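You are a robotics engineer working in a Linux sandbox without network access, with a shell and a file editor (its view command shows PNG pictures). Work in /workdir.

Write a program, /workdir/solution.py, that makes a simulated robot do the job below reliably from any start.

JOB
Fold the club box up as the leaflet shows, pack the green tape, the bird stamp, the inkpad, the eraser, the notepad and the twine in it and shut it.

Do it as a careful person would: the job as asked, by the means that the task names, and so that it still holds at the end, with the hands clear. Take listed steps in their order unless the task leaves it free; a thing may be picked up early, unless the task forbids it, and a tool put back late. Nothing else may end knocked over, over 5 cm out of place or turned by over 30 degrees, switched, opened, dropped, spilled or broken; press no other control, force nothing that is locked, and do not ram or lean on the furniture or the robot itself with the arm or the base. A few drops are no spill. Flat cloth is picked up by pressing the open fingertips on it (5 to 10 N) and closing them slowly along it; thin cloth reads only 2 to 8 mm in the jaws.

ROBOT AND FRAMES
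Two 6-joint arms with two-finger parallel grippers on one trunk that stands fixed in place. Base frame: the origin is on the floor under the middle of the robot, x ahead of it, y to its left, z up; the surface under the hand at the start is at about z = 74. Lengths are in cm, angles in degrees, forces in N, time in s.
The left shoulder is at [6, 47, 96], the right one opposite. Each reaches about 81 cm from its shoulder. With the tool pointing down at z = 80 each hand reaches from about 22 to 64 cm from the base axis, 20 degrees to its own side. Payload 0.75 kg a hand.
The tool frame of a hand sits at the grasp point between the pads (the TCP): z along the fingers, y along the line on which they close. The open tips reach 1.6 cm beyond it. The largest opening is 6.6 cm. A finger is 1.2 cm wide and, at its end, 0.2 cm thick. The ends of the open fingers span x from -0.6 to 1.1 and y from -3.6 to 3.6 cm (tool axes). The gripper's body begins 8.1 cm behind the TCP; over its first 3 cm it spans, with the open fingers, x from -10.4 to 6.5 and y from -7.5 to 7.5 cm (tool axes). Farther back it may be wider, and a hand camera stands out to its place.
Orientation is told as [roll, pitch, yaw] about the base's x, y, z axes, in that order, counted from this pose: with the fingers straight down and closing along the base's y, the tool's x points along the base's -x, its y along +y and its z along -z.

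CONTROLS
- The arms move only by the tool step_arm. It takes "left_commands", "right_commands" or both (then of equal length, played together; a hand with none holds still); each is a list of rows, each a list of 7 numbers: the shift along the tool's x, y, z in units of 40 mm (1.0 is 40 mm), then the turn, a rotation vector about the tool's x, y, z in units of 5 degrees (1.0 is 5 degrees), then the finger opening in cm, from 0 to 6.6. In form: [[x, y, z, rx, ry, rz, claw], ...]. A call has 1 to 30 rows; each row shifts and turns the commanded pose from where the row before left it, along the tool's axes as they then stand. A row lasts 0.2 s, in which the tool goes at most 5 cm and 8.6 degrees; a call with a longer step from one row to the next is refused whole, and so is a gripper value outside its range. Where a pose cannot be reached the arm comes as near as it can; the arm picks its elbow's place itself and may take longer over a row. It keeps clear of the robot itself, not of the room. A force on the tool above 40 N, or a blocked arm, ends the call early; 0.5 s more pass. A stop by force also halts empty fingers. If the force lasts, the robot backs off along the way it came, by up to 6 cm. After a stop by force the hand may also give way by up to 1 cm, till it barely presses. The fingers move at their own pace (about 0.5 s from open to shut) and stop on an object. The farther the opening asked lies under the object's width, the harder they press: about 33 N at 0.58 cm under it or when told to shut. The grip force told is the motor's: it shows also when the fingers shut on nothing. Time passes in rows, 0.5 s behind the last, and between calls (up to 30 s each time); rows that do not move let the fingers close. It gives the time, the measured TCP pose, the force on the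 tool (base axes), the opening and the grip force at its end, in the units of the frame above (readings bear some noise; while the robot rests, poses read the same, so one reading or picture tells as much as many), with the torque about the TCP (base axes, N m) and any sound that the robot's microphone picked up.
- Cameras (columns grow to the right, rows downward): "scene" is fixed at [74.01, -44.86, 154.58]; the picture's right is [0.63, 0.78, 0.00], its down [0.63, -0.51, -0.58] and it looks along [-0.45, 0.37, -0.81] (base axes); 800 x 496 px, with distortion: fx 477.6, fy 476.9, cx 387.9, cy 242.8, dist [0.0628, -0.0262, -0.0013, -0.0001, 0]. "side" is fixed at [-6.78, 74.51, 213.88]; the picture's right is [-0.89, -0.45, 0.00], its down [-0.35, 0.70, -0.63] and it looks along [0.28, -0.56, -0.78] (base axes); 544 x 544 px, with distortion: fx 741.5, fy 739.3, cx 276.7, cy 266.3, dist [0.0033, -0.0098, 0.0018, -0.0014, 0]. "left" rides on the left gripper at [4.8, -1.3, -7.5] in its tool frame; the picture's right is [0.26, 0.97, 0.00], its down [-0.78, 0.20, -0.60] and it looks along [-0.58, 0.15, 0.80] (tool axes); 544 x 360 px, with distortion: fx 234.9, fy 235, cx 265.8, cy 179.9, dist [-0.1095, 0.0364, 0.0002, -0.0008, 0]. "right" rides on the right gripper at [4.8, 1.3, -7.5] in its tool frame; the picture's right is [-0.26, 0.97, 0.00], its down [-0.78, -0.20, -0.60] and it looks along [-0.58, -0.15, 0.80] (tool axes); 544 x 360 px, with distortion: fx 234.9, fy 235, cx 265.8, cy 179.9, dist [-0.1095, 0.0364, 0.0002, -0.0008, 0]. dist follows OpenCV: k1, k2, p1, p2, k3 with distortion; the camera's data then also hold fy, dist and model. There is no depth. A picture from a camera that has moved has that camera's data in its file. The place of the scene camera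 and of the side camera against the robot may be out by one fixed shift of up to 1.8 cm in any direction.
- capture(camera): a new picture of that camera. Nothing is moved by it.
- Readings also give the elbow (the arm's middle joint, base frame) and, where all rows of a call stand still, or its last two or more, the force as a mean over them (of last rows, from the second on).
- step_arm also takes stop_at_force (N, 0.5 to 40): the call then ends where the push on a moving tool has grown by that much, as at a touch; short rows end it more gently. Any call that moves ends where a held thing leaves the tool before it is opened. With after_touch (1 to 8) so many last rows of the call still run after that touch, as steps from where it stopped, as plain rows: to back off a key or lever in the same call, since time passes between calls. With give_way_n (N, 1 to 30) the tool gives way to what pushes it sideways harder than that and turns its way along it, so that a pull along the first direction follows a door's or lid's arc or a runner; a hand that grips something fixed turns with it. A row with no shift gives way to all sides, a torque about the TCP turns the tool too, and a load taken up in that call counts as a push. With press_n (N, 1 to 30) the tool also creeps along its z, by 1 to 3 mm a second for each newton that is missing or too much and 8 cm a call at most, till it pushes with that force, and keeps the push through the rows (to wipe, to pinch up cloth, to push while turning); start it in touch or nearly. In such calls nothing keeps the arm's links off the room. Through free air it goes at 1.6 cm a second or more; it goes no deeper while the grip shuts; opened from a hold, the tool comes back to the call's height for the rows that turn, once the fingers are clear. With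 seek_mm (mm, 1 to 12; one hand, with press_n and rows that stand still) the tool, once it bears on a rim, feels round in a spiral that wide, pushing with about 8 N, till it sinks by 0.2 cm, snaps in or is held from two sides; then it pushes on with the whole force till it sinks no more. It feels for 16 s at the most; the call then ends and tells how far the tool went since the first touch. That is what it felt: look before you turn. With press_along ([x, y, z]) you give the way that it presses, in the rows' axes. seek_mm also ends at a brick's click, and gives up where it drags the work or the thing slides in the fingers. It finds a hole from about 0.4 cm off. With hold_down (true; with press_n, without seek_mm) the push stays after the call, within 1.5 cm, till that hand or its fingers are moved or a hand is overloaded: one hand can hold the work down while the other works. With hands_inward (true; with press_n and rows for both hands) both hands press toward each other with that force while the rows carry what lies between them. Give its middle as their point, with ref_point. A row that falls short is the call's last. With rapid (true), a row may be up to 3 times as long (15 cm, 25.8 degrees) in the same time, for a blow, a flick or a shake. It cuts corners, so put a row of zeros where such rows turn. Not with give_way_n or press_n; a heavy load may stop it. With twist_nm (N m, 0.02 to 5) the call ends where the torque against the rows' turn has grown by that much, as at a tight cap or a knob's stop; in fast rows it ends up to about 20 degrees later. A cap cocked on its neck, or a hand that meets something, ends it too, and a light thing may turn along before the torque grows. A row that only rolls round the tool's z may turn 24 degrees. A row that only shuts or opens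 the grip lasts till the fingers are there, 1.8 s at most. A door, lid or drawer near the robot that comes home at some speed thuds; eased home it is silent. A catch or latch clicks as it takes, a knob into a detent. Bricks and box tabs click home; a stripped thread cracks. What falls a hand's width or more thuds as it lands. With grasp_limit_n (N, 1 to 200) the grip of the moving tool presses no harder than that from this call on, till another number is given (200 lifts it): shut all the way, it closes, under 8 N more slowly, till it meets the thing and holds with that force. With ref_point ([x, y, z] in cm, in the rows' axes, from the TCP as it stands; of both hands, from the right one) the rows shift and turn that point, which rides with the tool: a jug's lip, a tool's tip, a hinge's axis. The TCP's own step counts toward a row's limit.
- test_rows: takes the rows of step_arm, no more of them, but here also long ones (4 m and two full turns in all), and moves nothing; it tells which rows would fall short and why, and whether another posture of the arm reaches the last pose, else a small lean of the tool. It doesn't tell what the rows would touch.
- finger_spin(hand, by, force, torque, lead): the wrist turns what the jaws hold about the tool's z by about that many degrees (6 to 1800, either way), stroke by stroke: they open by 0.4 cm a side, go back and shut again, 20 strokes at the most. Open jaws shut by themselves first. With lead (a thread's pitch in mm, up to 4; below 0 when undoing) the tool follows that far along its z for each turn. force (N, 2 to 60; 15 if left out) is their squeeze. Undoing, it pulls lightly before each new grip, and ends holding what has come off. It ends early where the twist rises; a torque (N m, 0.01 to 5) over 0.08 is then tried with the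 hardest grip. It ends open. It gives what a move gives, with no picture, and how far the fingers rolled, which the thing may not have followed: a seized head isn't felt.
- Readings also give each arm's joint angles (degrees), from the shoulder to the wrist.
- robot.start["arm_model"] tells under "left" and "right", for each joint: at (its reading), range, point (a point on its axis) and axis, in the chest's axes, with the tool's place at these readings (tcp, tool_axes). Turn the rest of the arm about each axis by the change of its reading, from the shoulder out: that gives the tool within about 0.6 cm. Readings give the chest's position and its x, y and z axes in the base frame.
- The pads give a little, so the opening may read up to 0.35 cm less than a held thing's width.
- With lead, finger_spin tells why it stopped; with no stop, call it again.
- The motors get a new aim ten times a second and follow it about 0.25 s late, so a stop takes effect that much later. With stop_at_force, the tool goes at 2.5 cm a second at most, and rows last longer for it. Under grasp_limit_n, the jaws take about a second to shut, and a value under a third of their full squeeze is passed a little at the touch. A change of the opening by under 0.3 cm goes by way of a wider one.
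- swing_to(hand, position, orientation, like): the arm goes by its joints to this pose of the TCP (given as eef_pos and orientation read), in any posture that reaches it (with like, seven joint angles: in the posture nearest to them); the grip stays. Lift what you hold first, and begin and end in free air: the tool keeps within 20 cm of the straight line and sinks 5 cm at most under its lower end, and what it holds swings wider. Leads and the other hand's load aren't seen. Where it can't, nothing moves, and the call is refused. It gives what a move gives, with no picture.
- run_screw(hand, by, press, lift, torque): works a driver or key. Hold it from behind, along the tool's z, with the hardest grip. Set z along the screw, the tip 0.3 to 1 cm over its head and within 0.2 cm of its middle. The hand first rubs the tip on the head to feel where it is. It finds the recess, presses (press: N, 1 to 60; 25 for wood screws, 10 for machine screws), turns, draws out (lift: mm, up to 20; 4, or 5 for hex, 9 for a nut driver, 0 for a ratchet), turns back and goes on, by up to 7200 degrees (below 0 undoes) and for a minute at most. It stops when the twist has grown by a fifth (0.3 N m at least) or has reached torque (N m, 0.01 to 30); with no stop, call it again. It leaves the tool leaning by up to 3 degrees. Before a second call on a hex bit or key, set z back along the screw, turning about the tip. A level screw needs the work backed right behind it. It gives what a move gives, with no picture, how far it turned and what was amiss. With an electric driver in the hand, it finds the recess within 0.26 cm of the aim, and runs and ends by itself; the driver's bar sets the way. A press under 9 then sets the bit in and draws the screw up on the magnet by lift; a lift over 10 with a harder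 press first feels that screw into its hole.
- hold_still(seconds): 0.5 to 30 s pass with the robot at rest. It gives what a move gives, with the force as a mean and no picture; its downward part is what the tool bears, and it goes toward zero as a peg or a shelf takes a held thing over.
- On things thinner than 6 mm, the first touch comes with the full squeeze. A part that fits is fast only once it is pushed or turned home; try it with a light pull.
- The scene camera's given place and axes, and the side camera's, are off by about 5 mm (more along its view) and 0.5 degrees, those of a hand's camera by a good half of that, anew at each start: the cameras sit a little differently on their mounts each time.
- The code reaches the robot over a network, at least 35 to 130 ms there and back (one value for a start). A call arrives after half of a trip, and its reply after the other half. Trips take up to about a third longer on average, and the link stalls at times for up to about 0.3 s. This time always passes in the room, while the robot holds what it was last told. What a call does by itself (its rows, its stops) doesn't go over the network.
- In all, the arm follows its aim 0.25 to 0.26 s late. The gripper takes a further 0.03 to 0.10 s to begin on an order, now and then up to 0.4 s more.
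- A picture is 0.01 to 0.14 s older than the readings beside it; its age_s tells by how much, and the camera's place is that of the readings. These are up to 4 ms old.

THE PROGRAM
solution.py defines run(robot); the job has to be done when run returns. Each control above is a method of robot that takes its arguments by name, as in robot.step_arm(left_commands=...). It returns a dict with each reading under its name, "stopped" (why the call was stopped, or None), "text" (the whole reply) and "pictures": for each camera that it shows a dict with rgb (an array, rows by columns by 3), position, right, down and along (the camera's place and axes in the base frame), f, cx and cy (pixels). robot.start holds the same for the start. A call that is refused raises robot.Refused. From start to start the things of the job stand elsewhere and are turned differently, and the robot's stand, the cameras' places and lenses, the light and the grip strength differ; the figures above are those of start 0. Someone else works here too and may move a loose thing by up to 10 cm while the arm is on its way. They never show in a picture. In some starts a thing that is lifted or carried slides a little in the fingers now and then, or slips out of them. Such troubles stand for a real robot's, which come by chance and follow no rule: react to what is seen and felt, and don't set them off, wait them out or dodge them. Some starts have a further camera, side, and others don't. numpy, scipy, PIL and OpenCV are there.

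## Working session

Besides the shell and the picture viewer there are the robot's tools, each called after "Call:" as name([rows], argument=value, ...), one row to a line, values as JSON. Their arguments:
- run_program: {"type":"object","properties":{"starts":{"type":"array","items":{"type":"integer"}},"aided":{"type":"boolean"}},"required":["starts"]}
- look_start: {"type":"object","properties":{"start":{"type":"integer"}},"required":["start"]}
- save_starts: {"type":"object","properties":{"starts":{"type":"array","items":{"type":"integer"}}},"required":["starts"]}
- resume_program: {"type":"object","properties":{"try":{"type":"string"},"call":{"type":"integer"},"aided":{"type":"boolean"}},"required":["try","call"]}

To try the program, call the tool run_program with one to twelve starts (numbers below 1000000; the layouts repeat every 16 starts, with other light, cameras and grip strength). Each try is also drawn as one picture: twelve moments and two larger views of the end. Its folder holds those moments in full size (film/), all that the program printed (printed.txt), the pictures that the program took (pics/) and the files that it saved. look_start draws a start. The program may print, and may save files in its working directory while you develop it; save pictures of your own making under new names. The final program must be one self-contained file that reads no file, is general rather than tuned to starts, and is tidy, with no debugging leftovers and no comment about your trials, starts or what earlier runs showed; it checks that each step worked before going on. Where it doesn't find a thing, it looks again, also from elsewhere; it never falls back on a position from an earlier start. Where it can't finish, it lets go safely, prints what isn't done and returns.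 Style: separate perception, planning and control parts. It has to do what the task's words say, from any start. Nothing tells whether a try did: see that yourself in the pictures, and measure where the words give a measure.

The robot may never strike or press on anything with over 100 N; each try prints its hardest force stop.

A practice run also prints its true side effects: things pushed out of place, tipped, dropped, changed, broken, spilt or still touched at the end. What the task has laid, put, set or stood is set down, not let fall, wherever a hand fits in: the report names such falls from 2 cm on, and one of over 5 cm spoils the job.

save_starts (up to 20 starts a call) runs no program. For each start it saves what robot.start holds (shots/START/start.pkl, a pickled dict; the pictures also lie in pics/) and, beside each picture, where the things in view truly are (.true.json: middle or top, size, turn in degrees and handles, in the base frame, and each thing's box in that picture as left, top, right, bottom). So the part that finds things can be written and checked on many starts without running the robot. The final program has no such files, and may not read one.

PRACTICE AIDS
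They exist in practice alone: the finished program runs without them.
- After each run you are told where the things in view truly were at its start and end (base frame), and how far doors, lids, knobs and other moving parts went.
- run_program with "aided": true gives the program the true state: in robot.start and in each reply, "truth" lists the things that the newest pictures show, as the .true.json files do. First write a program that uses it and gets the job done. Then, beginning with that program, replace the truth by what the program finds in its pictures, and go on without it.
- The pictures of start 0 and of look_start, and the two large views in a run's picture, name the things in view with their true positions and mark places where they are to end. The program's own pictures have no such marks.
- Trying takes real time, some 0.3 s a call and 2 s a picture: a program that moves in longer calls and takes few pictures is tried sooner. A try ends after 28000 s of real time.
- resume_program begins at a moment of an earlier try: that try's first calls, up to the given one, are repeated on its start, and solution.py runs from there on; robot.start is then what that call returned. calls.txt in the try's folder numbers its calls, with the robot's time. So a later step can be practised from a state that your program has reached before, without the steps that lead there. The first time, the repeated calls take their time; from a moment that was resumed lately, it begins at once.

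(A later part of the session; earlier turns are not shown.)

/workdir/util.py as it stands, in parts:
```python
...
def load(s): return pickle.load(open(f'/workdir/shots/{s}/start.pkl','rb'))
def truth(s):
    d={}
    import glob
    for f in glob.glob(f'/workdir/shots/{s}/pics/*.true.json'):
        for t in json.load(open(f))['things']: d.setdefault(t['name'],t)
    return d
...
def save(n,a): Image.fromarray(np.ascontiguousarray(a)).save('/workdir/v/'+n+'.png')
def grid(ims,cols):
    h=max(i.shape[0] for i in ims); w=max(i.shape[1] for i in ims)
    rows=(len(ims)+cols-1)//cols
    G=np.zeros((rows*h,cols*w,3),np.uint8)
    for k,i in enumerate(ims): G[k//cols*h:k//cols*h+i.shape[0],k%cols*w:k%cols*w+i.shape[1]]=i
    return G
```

View /workdir/v/all1.png

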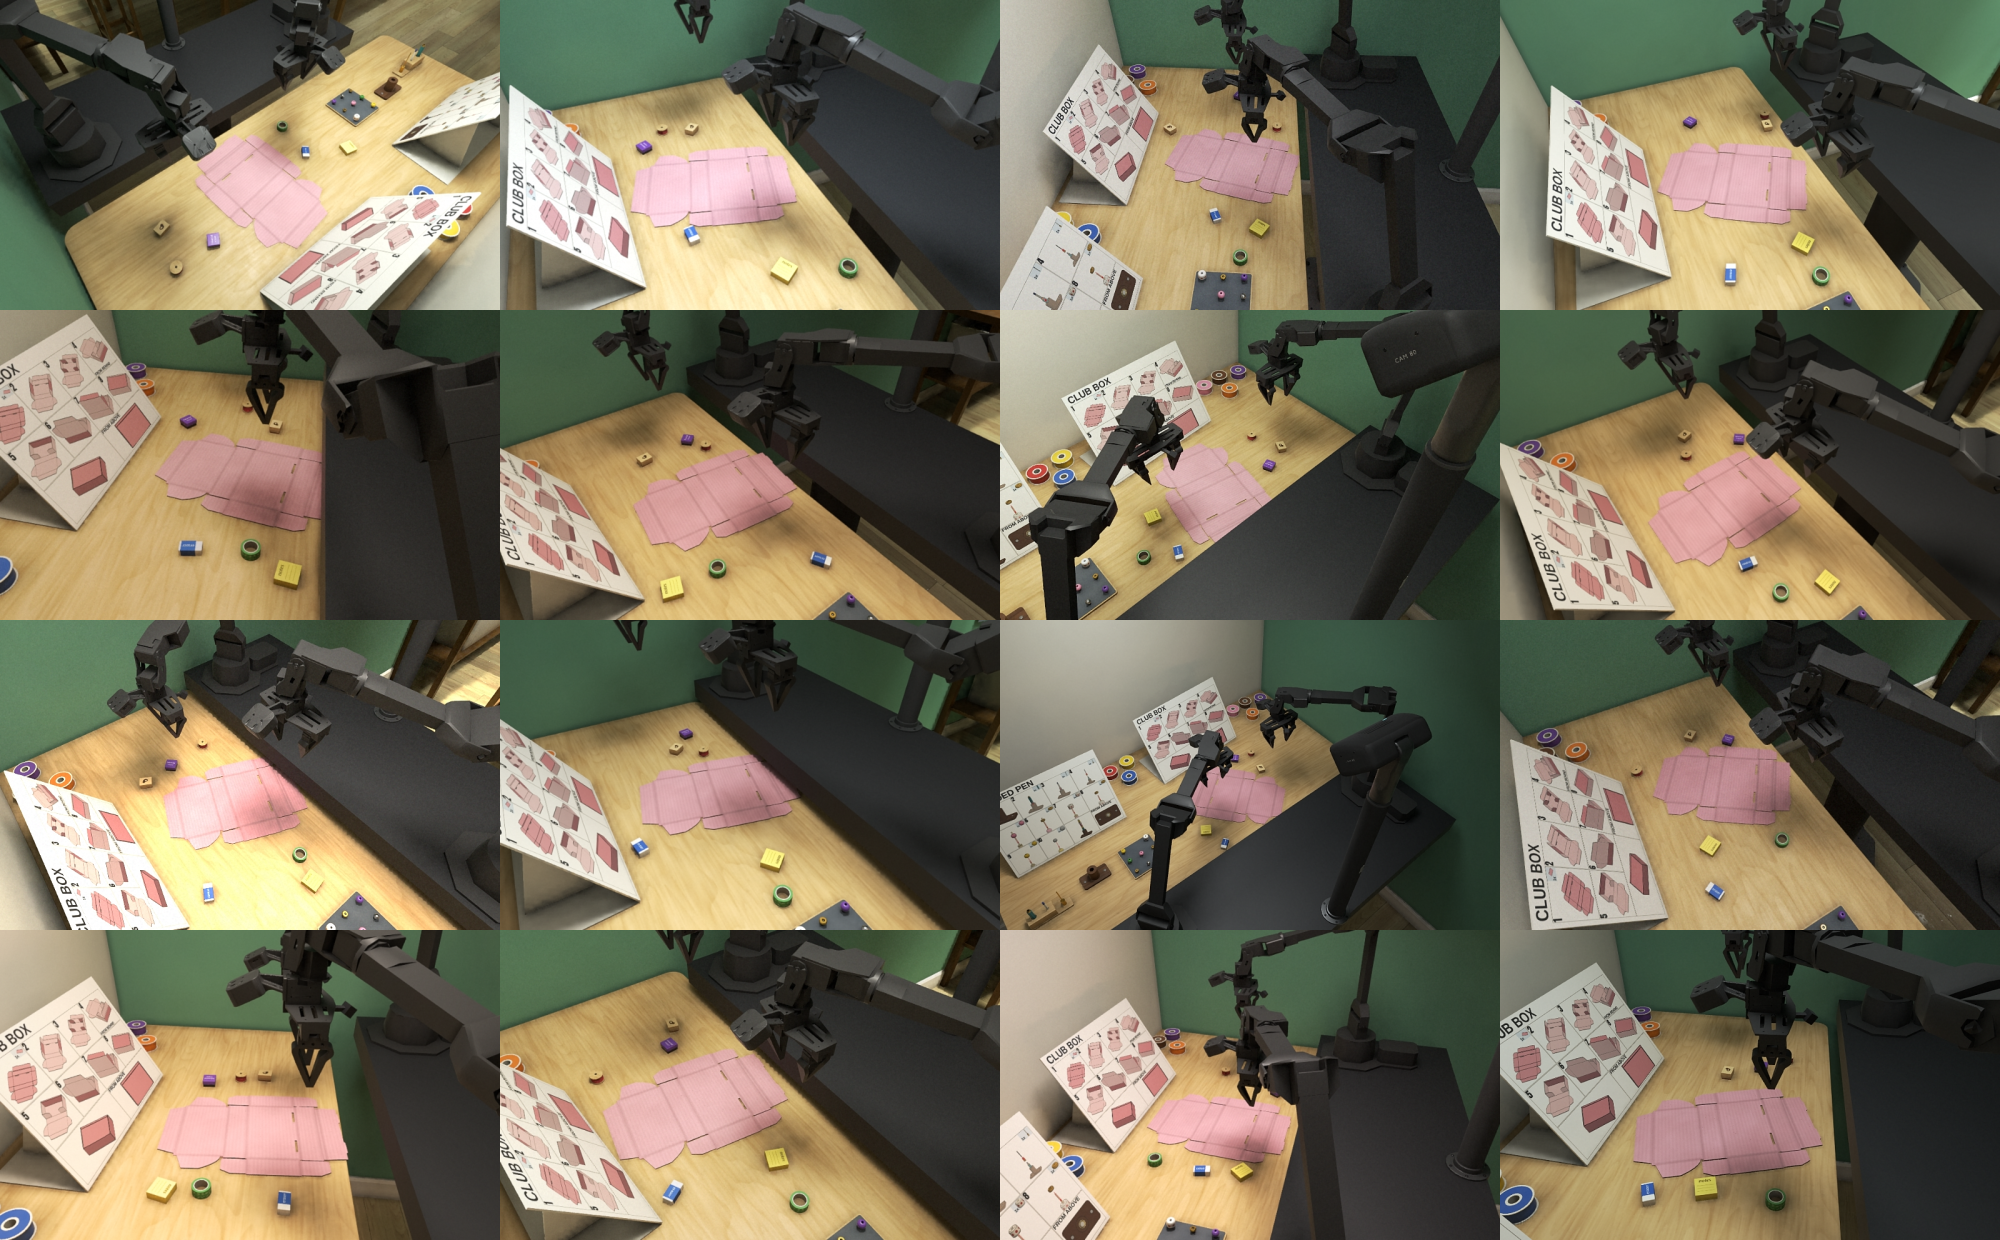

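View /workdir/v/o0.png

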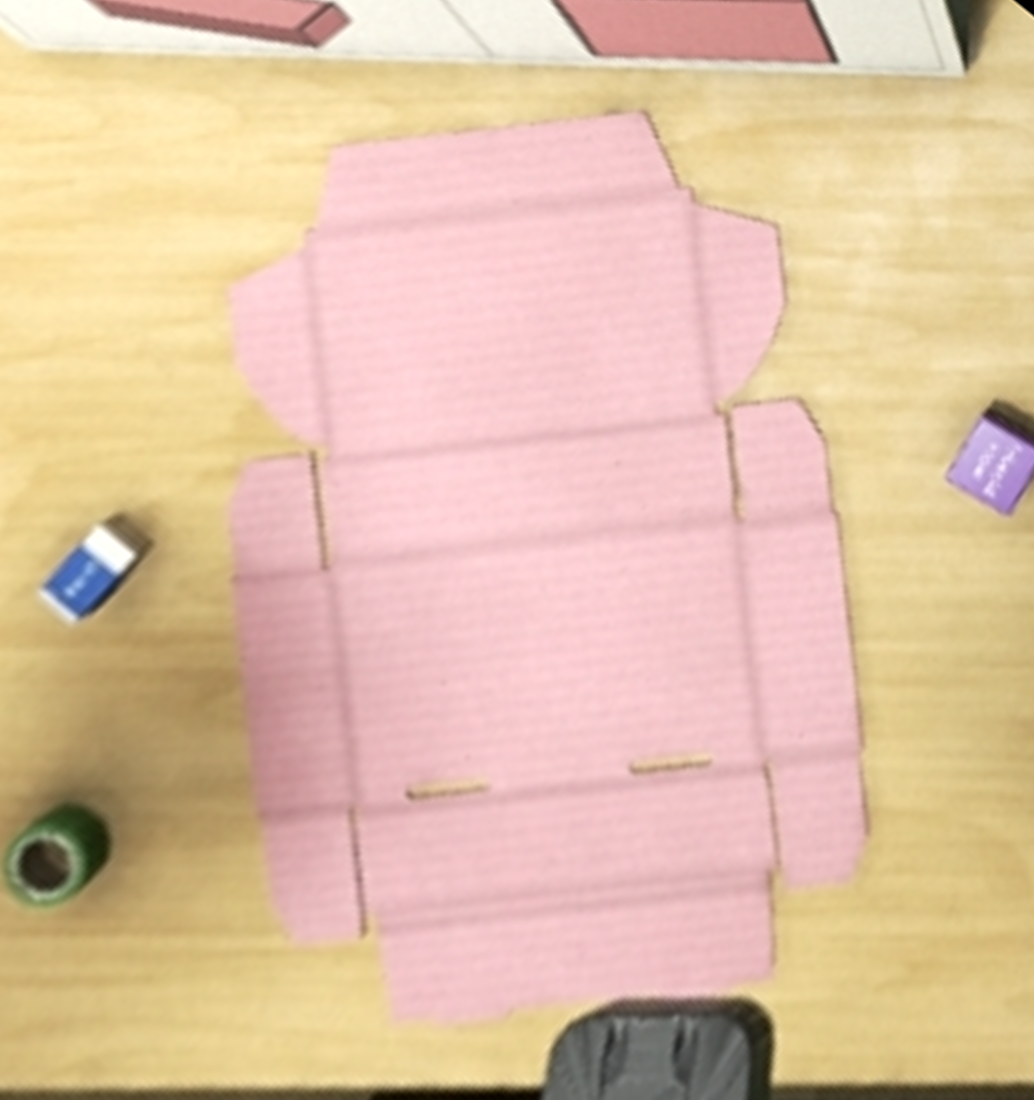

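```bash
cd /workdir; python3 -c "
from util import *
ims=[]
for s in range(16):
    ims.append(load(s)['pictures']['side']['rgb'])
save('all2',grid([cv2.resize(i,(400,400),interpolation=cv2.INTER_AREA) for i in ims],4))
a=load(15)['pictures']['scene']['rgb'][40:420,0:280]
b=load(14)['pictures']['scene']['rgb'][90:360,50:300]
save('leaf',grid([cv2.resize(a,None,fx=3,fy=3,interpolation=cv2.INTER_CUBIC),cv2.resize(b,None,fx=4,fy=4,interpolation=cv2.INTER_CUBIC)],2))
for s in range(16):
    t=truth(s); print(s,[n for n in t if 'size' not in t[n]])
seen={}
for s in range(16):
    t=truth(s); c=np.array(t['club box']['centre'][:2]); y=np.radians(t['club box']['yaw']+90)
    if s==10: y+=np.pi
    R=np.array([[np.cos(y),np.sin(y)],[-np.sin(y),np.cos(y)]])
    for n,x in t.items():
        if 'pivot' in x: seen.setdefault(n,[]).append(np.r_[R@(np.array(x['centre'][:2])-c),R@(np.array(x['pivot'][:2])-c),R@np.array(x['axis'][:2]),x['shut_open'],R@(np.array(x['handles'][0][:2])-c) if 'handles' in x else [0,0]])
np.set_printoptions(precision=2,suppress=True,linewidth=200)
for n,v in seen.items(): print(n,len(v),np.median(v,0))
"
```

```text
0 ['club box left side', 'club box left front ear', 'club box right front ear', 'club box right side', 'club box left back ear', 'club box right back ear', 'club box front wall', 'club box left lid wing']
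1 ['club box left front ear', 'club box left side', 'club box front wall', 'club box wall top', 'club box inner wall', 'club box left back ear', 'club box right back ear', 'club box right side']
2 ['club box right back ear', 'club box right lid wing', 'club box right side', 'club box left front ear', 'club box left side', 'club box back wall', 'club box right front ear', 'club box lid']
3 ['club box left front ear', 'club box inner wall', 'club box wall top', 'club box front wall', 'club box right front ear', 'club box right side', 'club box left side']
4 ['club box left side', 'club box left front ear', 'club box left back ear', 'club box front wall', 'club box wall top', 'club box back wall', 'club box inner wall', 'club box left lid wing']
5 ['club box left side', 'club box left front ear', 'club box right back ear', 'club box left back ear', 'club box right lid wing', 'club box right side', 'club box front wall', 'club box wall top']
6 ['club box left side', 'club box left front ear', 'club box left back ear', 'club box right back ear', 'club box right side', 'club box front wall', 'club box right lid wing', 'club box wall top']
7 ['club box left side', 'club box left front ear', 'club box right side', 'club box right back ear', 'club box left back ear', 'club box right front ear', 'club box right lid wing', 'club box front wall']
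8 ['club box right lid wing', 'club box right back ear', 'club box lid', 'club box lid flap', 'club box back wall', 'club box right side', 'club box left front ear', 'club box left side']
9 ['club box left side', 'club box left front ear', 'club box left back ear', 'club box front wall', 'club box wall top', 'club box inner wall', 'club box back wall', 'club box right lid wing']
10 ['club box right side', 'club box left lid wing', 'club box right back ear', 'club box right front ear', 'club box lid flap', 'club box lid', 'club box left back ear', 'club box back wall']
11 ['club box right back ear', 'club box right lid wing', 'club box right side', 'club box left front ear', 'club box inner wall', 'club box wall top', 'club box back wall', 'club box front wall']
12 ['club box right front ear', 'club box right side', 'club box front wall', 'club box right back ear', 'club box wall top', 'club box inner wall', 'club box left side', 'club box left front ear']
13 ['club box left front ear', 'club box left side', 'club box left back ear', 'club box front wall', 'club box wall top', 'club box inner wall', 'club box right side']
14 ['club box left front ear', 'club box left side', 'club box front wall', 'club box wall top', 'club box inner wall', 'club box left back ear', 'club box right side', 'club box right back ear']
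15 ['club box left side', 'club box left front ear', 'club box left back ear', 'club box left lid wing', 'club box right side', 'club box front wall', 'club box right front ear', 'club box back wall']
club box left side 14 [ 0.02 11.43  0.02  9.15  1.   -0.   90.    0.    0.    0.  ]
club box left front ear 15 [ -8.15  11.4   -5.31  11.5    0.     1.    90.     0.   -10.37  10.52]
club box right front ear 7 [ -8.13 -11.32  -5.31 -11.41  -0.     1.    90.     0.   -10.39 -10.97]
club box right side 14 [ -0.   -11.41  -0.01  -9.13  -1.    -0.    90.     0.     0.     0.  ]
club box left back ear 11 [ 7.85 11.36  5.31 11.47 -0.   -1.   90.    0.    9.75 10.46]
club box right back ear 11 [  7.85 -11.38   5.31 -11.44   0.    -1.    90.     0.     9.76 -10.97]
club box front wall 13 [-7.93  0.03 -5.67  0.03  0.    1.   90.    0.    0.    0.  ]
club box left lid wing 4 [15.57 10.3  15.32  8.65  1.   -0.   90.    0.   16.6  11.58]
club box wall top 10 [-10.53   0.03 -10.17   0.03   0.     1.    90.     0.     0.     0.  ]
club box inner wall 8 [-13.04   0.08 -10.83   0.05   0.     1.    90.     0.   -14.48   0.11]
club box right lid wing 7 [ 15.56 -10.31  15.36  -8.69  -1.    -0.    90.     0.    16.62 -11.59]
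club box back wall 7 [ 7.93  0.02  5.68 -0.02  0.   -1.   90.    0.    0.    0.  ]
club box lid 3 [15.32  0.01 10.18  0.07  0.   -1.   90.    0.    0.    0.  ]
club box lid flap 2 [ 0.02  0.06  0.04  0.04  0.    0.   90.    0.    0.03  0.06]
```

View /workdir/v/leaf.png

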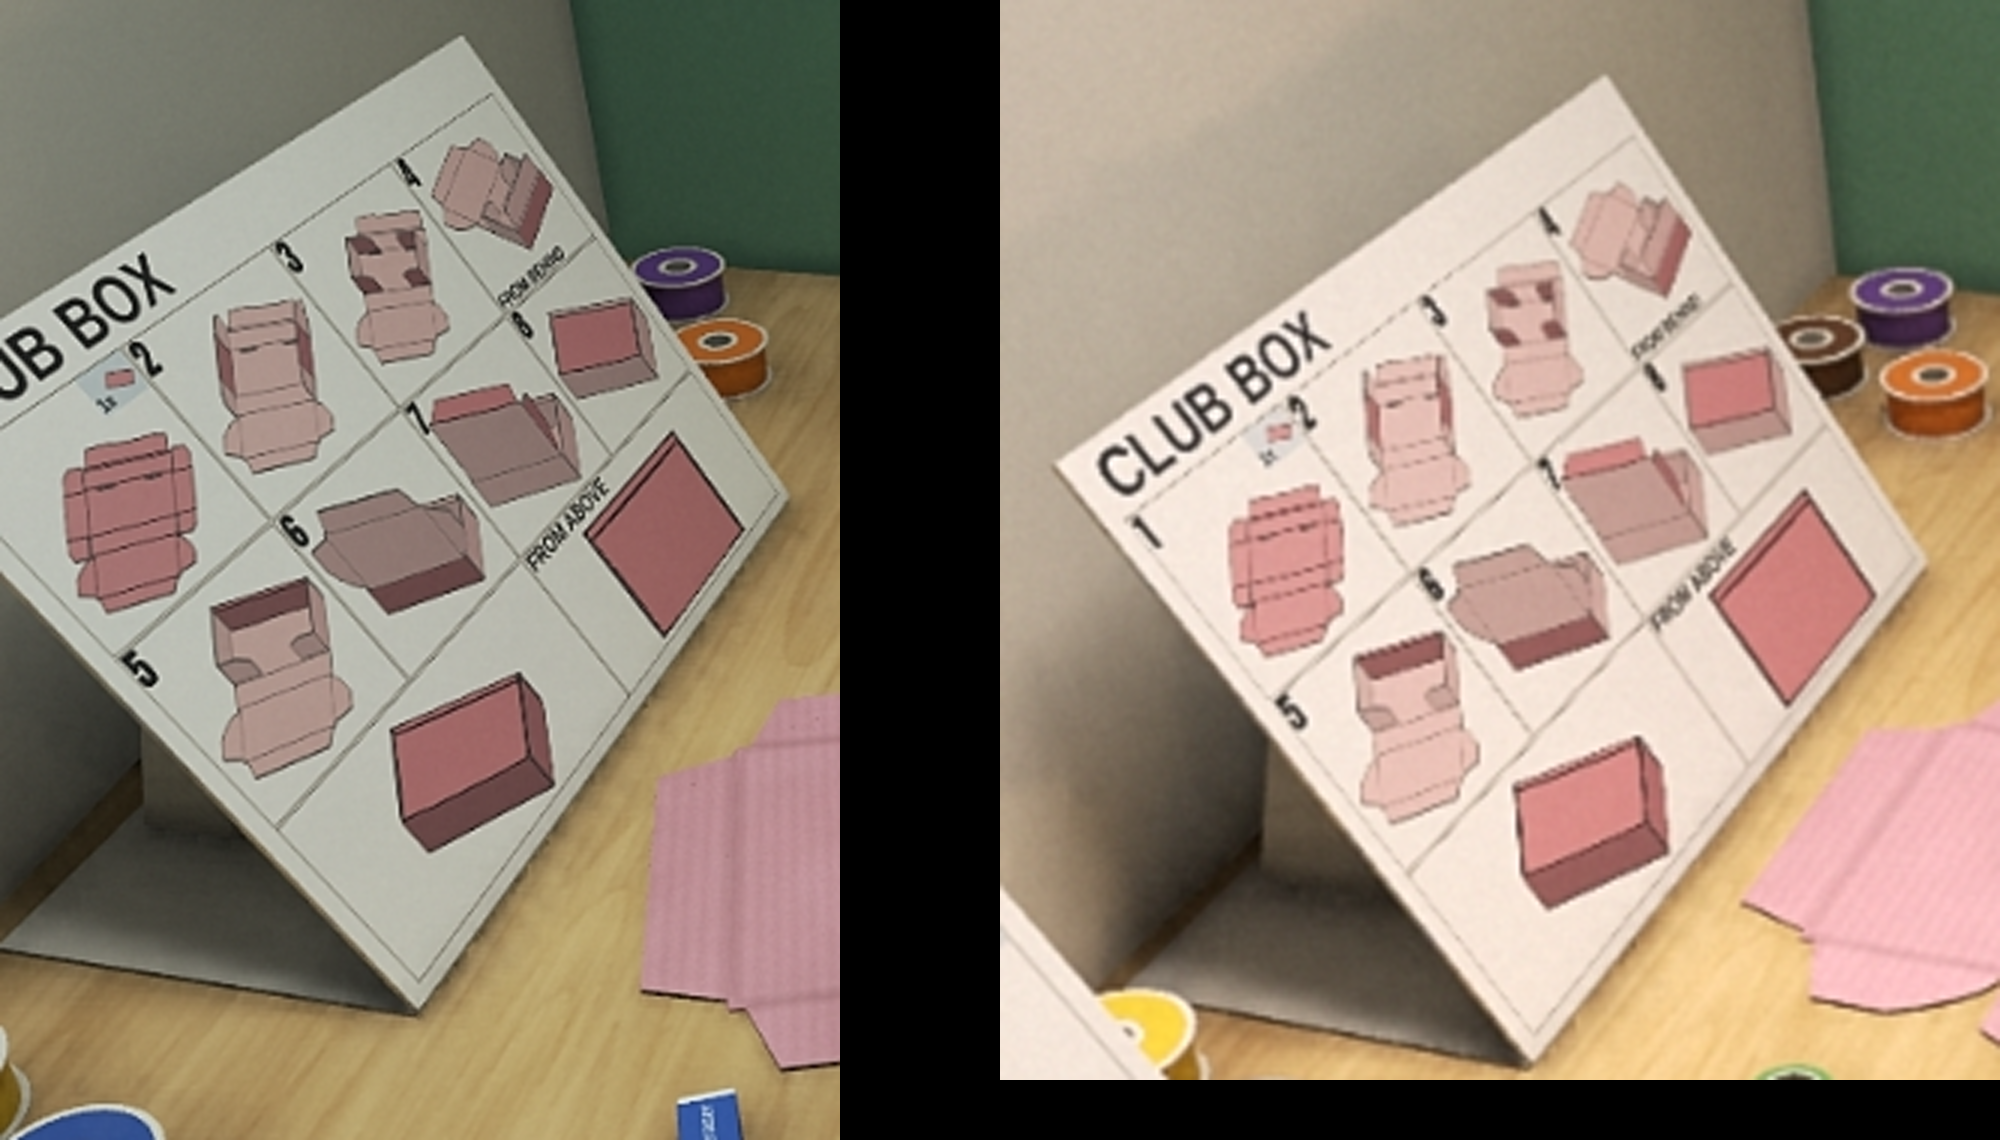

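View /workdir/v/all2.png

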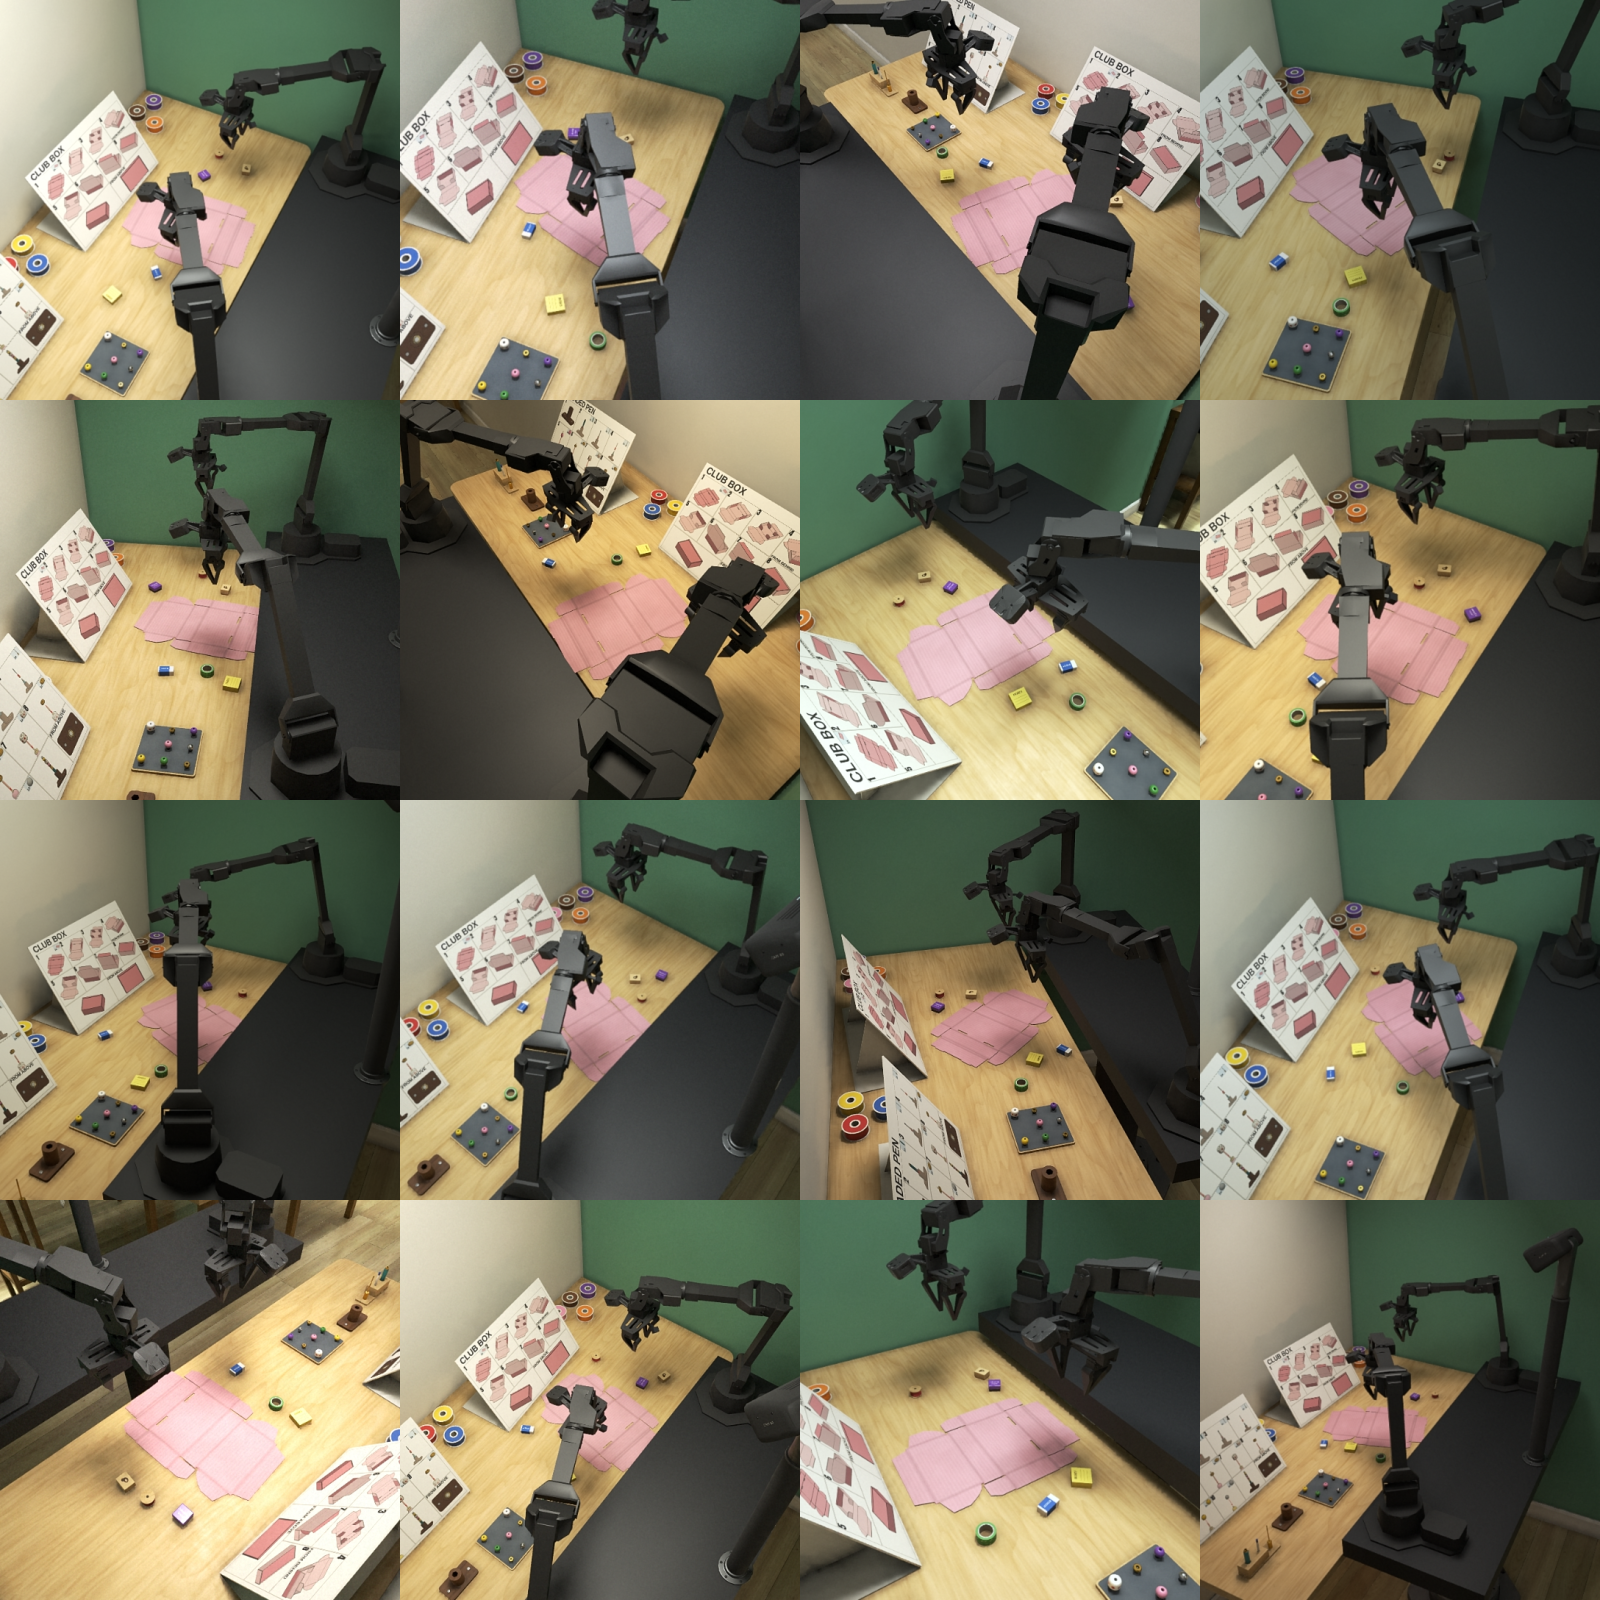

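```bash
cd /workdir; cat > solution.py <<'E'
import numpy as np, pickle, time, os
from scipy.spatial.transform import Rotation as Rot
R0=np.diag([-1.,1,-1])
def ori(o): return Rot.from_euler('xyz',o,degrees=True).as_matrix()@R0
def rows(p0,Ra,p1,Rb,g,n=None):
    rv=Rot.from_matrix(Ra.T@Rb).as_rotvec()
    if n is None: n=int(max(1,np.ceil(np.linalg.norm(p1-p0)/3),np.ceil(np.degrees(np.linalg.norm(rv))/7)))
    out=[];R=Ra
    for i in range(n):
        out.append([*(R.T@(p1-p0)/n/4),*(np.degrees(rv)/n/5),g]); R=R@Rot.from_rotvec(rv/n).as_matrix()
    return [[float(x) for x in r] for r in out]
def run(robot):
    print(os.getcwd(), os.listdir('.'), os.path.exists('/workdir/util.py'))
    print([x for x in dir(robot) if not x.startswith('_')])
    s=robot.start
    print(s.keys()); print(s.get('truth'))
    cmd={h:(np.array(s[h+'_eef_pos']),ori(s[h+'_orientation'])) for h in('left','right')}
    def go(h,p,o,g,n=None,**k):
        p=np.array(p,float);R=ori(o)
        t=time.time()
        r=robot.step_arm(**{h+'_commands':rows(*cmd[h],p,R,g,n)},**k); cmd[h]=(p,R)
        print('go',h,p,o,'->',r[h+'_eef_pos'],r[h+'_orientation'],r[h+'_force'],r[h+'_gripper_width'],r['stopped'],r['time_s'],list(r['pictures']),round(time.time()-t,2))
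        return r
    r=go('left',[35,20,100],[0,0,0],6.6); print(r['text']); print(r.keys())
    for i in range(3): go('left',[35,20,100],[0,0,0],6.6)
    for i in range(4): go('left',[35,20,99.8-.2*i],[0,0,0],6.6)
    for i in range(4): go('left',[35,20.2+.2*i,99.2],[0,0,0],6.6)
    go('right',[55,-15,100],[0,-25,0],6.6)
    t=time.time(); r=robot.capture(camera='right'); print(r['text'],r.keys(),time.time()-t)
    go('right',[62,-15,98],[0,-25,0],6.6); robot.capture(camera='right')
    go('right',[38,-20,92],[0,-20,90],0); robot.capture(camera='right')
    go('left',[38,0,92],[0,-20,-90],0); robot.capture(camera='right'); robot.capture(camera='left'); robot.capture(camera='scene')
    go('left',[38,-5,90],[0,0,0],0); robot.capture(camera='right'); robot.capture(camera='left'); robot.capture(camera='scene')
    go('left',[38,-5,90],[0,0,0],6.6); robot.capture(camera='right');  robot.capture(camera='left')
E
```

```text
(no output)
```

Call:
run_program(starts=[0], aided=true)

```text
start 0: the program ran to its end; ended at 27 s after 29 calls; force stops 0; side effects: none; picture: runs/002_start0/film.png
truly, at the start (base frame, cm): club box middle [39.0, -12.1, 74.1], turned -84.0 degrees; green tape middle [31.0, 9.5, 74.9], turned -33.0 degrees; club box inside top [39.2, -12.0, 74.3], turned -84.0 degrees; bird stamp middle [36.7, -41.3, 75.0], turned 105.0 degrees; inkpad middle [48.3, -32.4, 74.9], turned 150.0 degrees; eraser middle [43.7, 7.7, 74.8], turned 138.0 degrees; notepad middle [51.2, 19.7, 74.8], turned -13.0 degrees; twine middle [48.1, -43.7, 75.0], turned -168.0 degrees; club box left side middle [37.8, -0.7, 74.1], turned to 0.0 degrees (shut 90.0, open 0.0); club box left front ear middle [29.7, -1.6, 74.1], turned to -0.0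 degrees (shut 90.0, open 0.0); club box right front ear middle [32.1, -24.2, 74.1], turned to -0.0 degrees (shut 90.0, open 0.0); club box right side middle [40.2, -23.4, 74.1], turned to 0.0 degrees (shut 90.0, open 0.0); club box left back ear middle [45.6, 0.1, 74.1], turned to 0.0 degrees (shut 90.0, open 0.0); club box right back ear middle [48.0, -22.6, 74.1], turned to 0.0 degrees (shut 90.0, open 0.0); club box front wall middle [31.1, -12.9, 74.1], turned to -0.0 degrees (shut 90.0, open 0.0); club box left lid wing middle [53.4, -0.2, 74.1], turned to 0.0 degrees (shut 90.0, open 0.0)
truly, at the end (base frame, cm): club box middle [39.0, -12.1, 74.1], turned -84.0 degrees; green tape middle [31.0, 9.5, 74.9], turned -33.0 degrees; club box inside top [39.2, -12.0, 74.3], turned -84.0 degrees; bird stamp middle [36.7, -41.3, 75.0], turned 105.0 degrees; inkpad middle [48.3, -32.4, 74.9], turned 150.0 degrees; eraser middle [43.7, 7.7, 74.8], turned 138.0 degrees; notepad middle [51.2, 19.7, 74.8], turned -13.0 degrees; twine middle [48.1, -43.7, 75.0], turned -168.0 degrees; club box left side middle [37.8, -0.7, 74.1], turned to 0.0 degrees (shut 90.0, open 0.0); club box right side middle [40.2, -23.4, 74.1], turned to 0.0 degrees (shut 90.0, open 0.0); club box right front ear middle [32.1, -24.2, 74.1], turned to -0.0 degrees (shut 90.0, open 0.0); club box left back ear middle [45.6, 0.1, 74.1], turned to 0.0 degrees (shut 90.0, open 0.0); club box left front ear middle [29.7, -1.6, 74.1], turned to -0.0 degrees (shut 90.0, open 0.0); club box front wall middle [31.1, -12.9, 74.1], turned to -0.0 degrees (shut 90.0, open 0.0); club box right back ear middle [48.0, -22.6, 74.1], turned to 0.0 degrees (shut 90.0, open 0.0); club box back wall middle [46.9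, -11.2, 74.1], turned to -0.0 degrees (shut 90.0, open 0.0)
truly, parts that move: club box left side turns from 90 (shut) to 0 (open) degrees: 0 at the start, 0 to 0 on the way, 0 at the end; club box left front ear turns from 90 (shut) to 0 (open) degrees: -0 at the start, -0 to -0 on the way, -0 at the end; club box right front ear turns from 90 (shut) to 0 (open) degrees: -0 at the start, -0 to -0 on the way, -0 at the end; club box right side turns from 90 (shut) to 0 (open) degrees: 0 at the start, 0 to 0 on the way, 0 at the end; club box left back ear turns from 90 (shut) to 0 (open) degrees: 0 at the start, 0 to 0 on the way, 0 at the end; club box right back ear turns from 90 (shut) to 0 (open) degrees: 0 at the start, 0 to 0 on the way, 0 at the end; club box front wall turns from 90 (shut) to 0 (open) degrees: -0 at the start, -0 to -0 on the way, -0 at the end; club box left lid wing turns from 90 (shut) to 0 (open) degrees: 0 at the start, 0 to 0 on the way, 0 at the end
s(['stopped', 'text', 'time_s', 'left_eef_pos', 'left_orientation', 'left_force', 'left_ft_torque', 'left_gripper_width', 'left_grip_force', 'left_joint angles', 'left_elbow', 'right_eef_pos', 'right_orientation', 'right_force', 'right_ft_torque', 'right_gripper_width', 'right_grip_force', 'right_joint angles', 'right_elbow', "left joints allow a turn about the tool's z of", 'chest position', 'chest axes', 'truth', 'pictures'])
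go left [ 35.  20. 100.] [0, 0, 0] -> [34.9, 19.87, 99.43] [0.5, 0.8, 0.2] [3.9, -5.2, 0.1] 6.59 None 2.4 [] 0.7
go left [ 35.  20. 100.] [0, 0, 0] -> [34.9, 19.88, 99.44] [0.5, 0.7, 0.2] [4.4, -4.5, 0.0] 6.59 None 3.2 [] 0.68
go left [ 35.  20. 100.] [0, 0, 0] -> [34.9, 19.89, 99.44] [0.5, 0.7, 0.2] [3.6, -3.8, -0.1] 6.59 None 4.0 [] 0.7
go left [35.  20.  99.8] [0, 0, 0] -> [34.95, 19.86, 99.45] [0.3, 0.6, 0.2] [4.3, -4.5, 1.7] 6.59 None 4.8 [] 0.78
go left [35.  20.  99.6] [0, 0, 0] -> [34.97, 19.9, 99.3] [0.3, 0.5, 0.2] [4.9, -5.1, 2.1] 6.59 None 5.7 [] 0.92
go left [35.  20.  99.4] [0, 0, 0] -> [34.98, 19.93, 99.17] [0.3, 0.5, 0.2] [4.9, -4.7, 2.1] 6.59 None 6.5 [] 1.94
go left [35.  20.  99.2] [0, 0, 0] -> [34.97, 19.95, 98.98] [0.2, 0.5, 0.2] [4.3, -5.1, 1.3] 6.59 None 7.2 [] 0.73
go left [35.  20.2 99.2] [0, 0, 0] -> [34.97, 20.09, 98.86] [0.4, 0.6, 0.2] [5.5, -5.3, 1.4] 6.59 None 8.0 [] 0.73
go left [35.  20.4 99.2] [0, 0, 0] -> [35.01, 20.26, 98.69] [0.5, 0.7, 0.2] [5.6, -5.9, 0.6] 6.59 None 8.8 [] 0.72
go left [35.  20.6 99.2] [0, 0, 0] -> [35.01, 20.48, 98.72] [0.5, 0.7, 0.2] [6.0, -6.3, 1.3] 6.59 None 9.6 [] 0.76
go left [35.  20.8 99.2] [0, 0, 0] -> [35.02, 20.65, 98.66] [0.5, 0.7, 0.2] [6.4, -5.7, 1.7] 6.59 None 10.4 [] 0.73
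go right [ 55. -15. 100.] [0, -25, 0] -> [54.86, -15.16, 100.05] [-0.3, -24.6, 0.3] [-8.8, -7.9, -4.8] 6.59 None 12.6 [] 1.79
taken dict_keys(['stopped', 'text', 'taken', 'truth', 'pictures']) 2.0319294929504395
go right [ 62. -15.  98.] [0, -25, 0] -> [61.57, -14.82, 98.53] [0.1, -25.4, 0.2] [-4.7, -2.6, 0.7] 6.59 None 14.2 [] 1.21
go right [ 38. -20.  92.] [0, -20, 90] -> [37.98, -20.04, 91.2] [0.3, -19.3, 89.5] [6.7, 4.2, -2.1] 0.0 None 17.7 [] 3.42
go left [38.  0. 92.] [0, -20, -90] -> [38.03, 0.28, 92.43] [0.2, -20.2, -89.6] [-6.0, 6.9, -1.5] 0.0 None 21.2 [] 3.6
go left [38. -5. 90.] [0, 0, 0] -> [38.05, -4.0, 90.79] [-2.5, -3.6, -16.0] [-3.7, 6.1, 0.3] 0.0 None 24.5 [] 2.53
go left [38. -5. 90.] [0, 0, 0] -> [38.04, -3.99, 90.94] [-2.5, -3.7, -16.0] [2.3, -2.6, 2.2] 6.59 None 26.4 [] 1.41
```

```bash
cd /workdir; ls -R runs/002_start0; cat runs/002_start0/calls.txt | head -40; cut -c1-700 runs/002_start0/printed.txt | head -32
```

```text
runs/002_start0:
calls.txt
film
film.png
pics
printed.txt
solution.py

runs/002_start0/film:
00_0s.png
01_6s.png
02_6s.png
03_13s.png
04_13s.png
05_18s.png
06_18s.png
07_21s.png
08_21s.png
09_25s.png
10_25s.png
11_27s.png

runs/002_start0/pics:
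000_left.json
000_left.png
000_right.json
000_right.png
000_scene.json
000_scene.png
000_side.json
000_side.png
016_right.json
016_right.png
018_right.json
018_right.png
021_right.json
021_right.png
023_right.json
023_right.png
024_left.json
024_left.png
025_scene.json
025_scene.png
027_right.json
027_right.png
028_left.json
028_left.png
029_scene.json
029_scene.png
031_right.json
031_right.png
032_left.json
032_left.png
1 1.6 s step_arm
2 2.4 s step_arm
3 3.2 s step_arm
4 4.0 s step_arm
5 4.8 s step_arm
6 5.7 s step_arm
7 6.5 s step_arm
8 7.2 s step_arm
9 8.0 s step_arm
10 8.8 s step_arm
11 9.6 s step_arm
12 10.4 s step_arm
13 12.6 s step_arm
14 12.7 s capture
15 14.2 s step_arm
16 14.4 s capture
17 17.7 s step_arm
18 17.8 s capture
19 21.2 s step_arm
20 21.3 s capture
21 21.4 s capture
22 21.4 s capture
23 24.5 s step_arm
24 24.6 s capture
25 24.6 s capture
26 24.7 s capture
27 26.4 s step_arm
28 26.5 s capture
29 26.6 s capture
/workdir/runs/002_start0 ['.link', 'solution.py', 'printed.txt', 'pics'] True
['Refused', 'start']
dict_keys(['stopped', 'text', 'time_s', 'left_eef_pos', 'left_orientation', 'left_force', 'left_ft_torque', 'left_gripper_width', 'left_grip_force', 'left_joint angles', 'left_elbow', 'right_eef_pos', 'right_orientation', 'right_force', 'right_ft_torque', 'right_gripper_width', 'right_grip_force', 'right_joint angles', 'right_elbow', 'chest position', 'chest axes', 'truth', 'pictures', 'arm_model'])
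[{'name': 'club box', 'centre': [39.0, -12.1, 74.1], 'size': [18.3, 11.3, 0.3], 'yaw': -84.0, 'tilt': 0, 'foot_top_z': [74.0, 74.3]}, {'name': 'green tape', 'centre': [31.0, 9.5, 74.9], 'size': [3.6, 3.6, 1.8], 'yaw': -33.0, 'tilt': 0, 'foot_top_z': [74.0, 75.8]}, {'name': 'club box inside', 'top': [39.2, -12.0, 74.3], 'size': [15.6, 7.6], 'yaw': -84.0}, {'name': 'bird stamp', 'centre': [36.7, -41.3, 75.0], 'size': [3.6, 2.8, 2.0], 'yaw': 105.0, 'tilt': 0, 'foot_top_z': [74.0, 76.0]}, {'name': 'inkpad', 'centre': [48.3, -32.4, 74.9], 'size': [3.3, 3.3, 1.9], 'yaw': 150.0, 'tilt': 0, 'foot_top_z': [74.0, 75.9]}, {'name': 'eraser', 'centre': [43.7, 7.7, 74.8], 'size': [4.2, 2.2, 1.6], 'yaw': 1
go left [ 35.  20. 100.] [0, 0, 0] -> [34.95, 19.77, 99.48] [0.5, 0.7, 0.2] [5.3, -5.1, 1.3] 6.59 None 1.6 [] 1.35
time_s: 1.6
left_eef_pos: [34.95, 19.77, 99.48]
left_orientation: [0.5, 0.7, 0.2]
left_force: [5.3, -5.1, 1.3]
left_ft_torque: [0.12, 0.14, 0.02]
left_gripper_width: 6.59
left_grip_force: 0.2
left_joint angles: [43.2, 8.9, 0.0, 91.3, 0.2, 80.7, 43.3]
left_elbow: [13.71, 39.8, 124.7]
right_eef_pos: [36.5, -29.68, 101.08]
right_orientation: [-0.3, 0.4, 0.2]
right_force: [0.8, 0.4, 0.3]
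right_ft_torque: [0.02, 0.11, 0.02]
right_gripper_width: 6.59
right_grip_force: 0.1
right_joint angles: [29.6, -0.5, 0.0, 100.2, -0.1, 80.9, 29.4]
right_elbow: [10.91, -44.19, 126.11]
left joints allow a turn about the tool's z of: [210.0, -130.0]
chest position: [0.0, 0.01, 96.02]
chest axes: [[1.0, 0.0, 0.0], [0.0, 1.0, 0.0], [0.0, 0.0, 1.0]]
dict_keys(['stopped', 'text', 'time_s', 'left_eef_pos', 'left_orientation', 'left_force', 'left_ft_torque', 'left_gripper_width', 'left_grip_force', 'left_joint angles', 'left_elbow', 'right_eef_pos', 'right_orientation', 'right_force', 'right_ft_torque', 'right_gripper_width', 'right_grip_force', 'right_joint angles', 'right_elbow', "left joints allow a turn about the tool's z of", 'chest position', 'chest axes', 'truth', 'pictures'])
go left [ 35.  20. 100.] [0, 0, 0] -> [34.9, 19.87, 99.43] [0.5, 0.8, 0.2] [3.9, -5.2, 0.1] 6.59 None 2.4 [] 0.7
go left [ 35.  20. 100.] [0, 0, 0] -> [34.9, 19.88, 99.44] [0.5, 0.7, 0.2] [4.4, -4.5, 0.0] 6.59 None 3.2 [] 0.68
go left [ 35.  20. 100.] [0, 0, 0] -> [34.9, 19.89, 99.44] [0.5, 0.7, 0.2] [3.6, -3.8, -0.1] 6.59 None 4.0 [] 0.7
go left [35.  20.  99.8] [0, 0, 0] -> [34.95, 19.86, 99.45] [0.3, 0.6, 0.2] [4.3, -4.5, 1.7] 6.59 None 4.8 [] 0.78
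go left [35.  20.  99.6] [0, 0, 0] -> [34.97, 19.9, 99.3] [0.3, 0.5, 0.2] [4.9, -5.1, 2.1] 6.59 None 5.7 [] 0.92
go left [35.  20.  99.4] [0, 0, 0] -> [34.98, 19.93, 99.17] [0.3, 0.5, 0.2] [4.9, -4.7, 2.1] 6.59 None 6.5 [] 1.94
```

```bash
cd /workdir; python3 -c "
from util import *
L=lambda n:np.array(Image.open('runs/002_start0/pics/'+n+'.png').convert('RGB'))
up=lambda a,f=1.8:cv2.resize(a,None,fx=f,fy=f,interpolation=cv2.INTER_CUBIC)
save('a',grid([up(L('018_right')[::-1,::-1]),up(L('023_right')[::-1,::-1]),up(L('027_right')[::-1,::-1]),up(L('031_right')[::-1,::-1]),up(L('029_scene')[100:460,150:694]),up(L('032_left')[::-1,::-1])],2))
"
```

```text
(no output)
```

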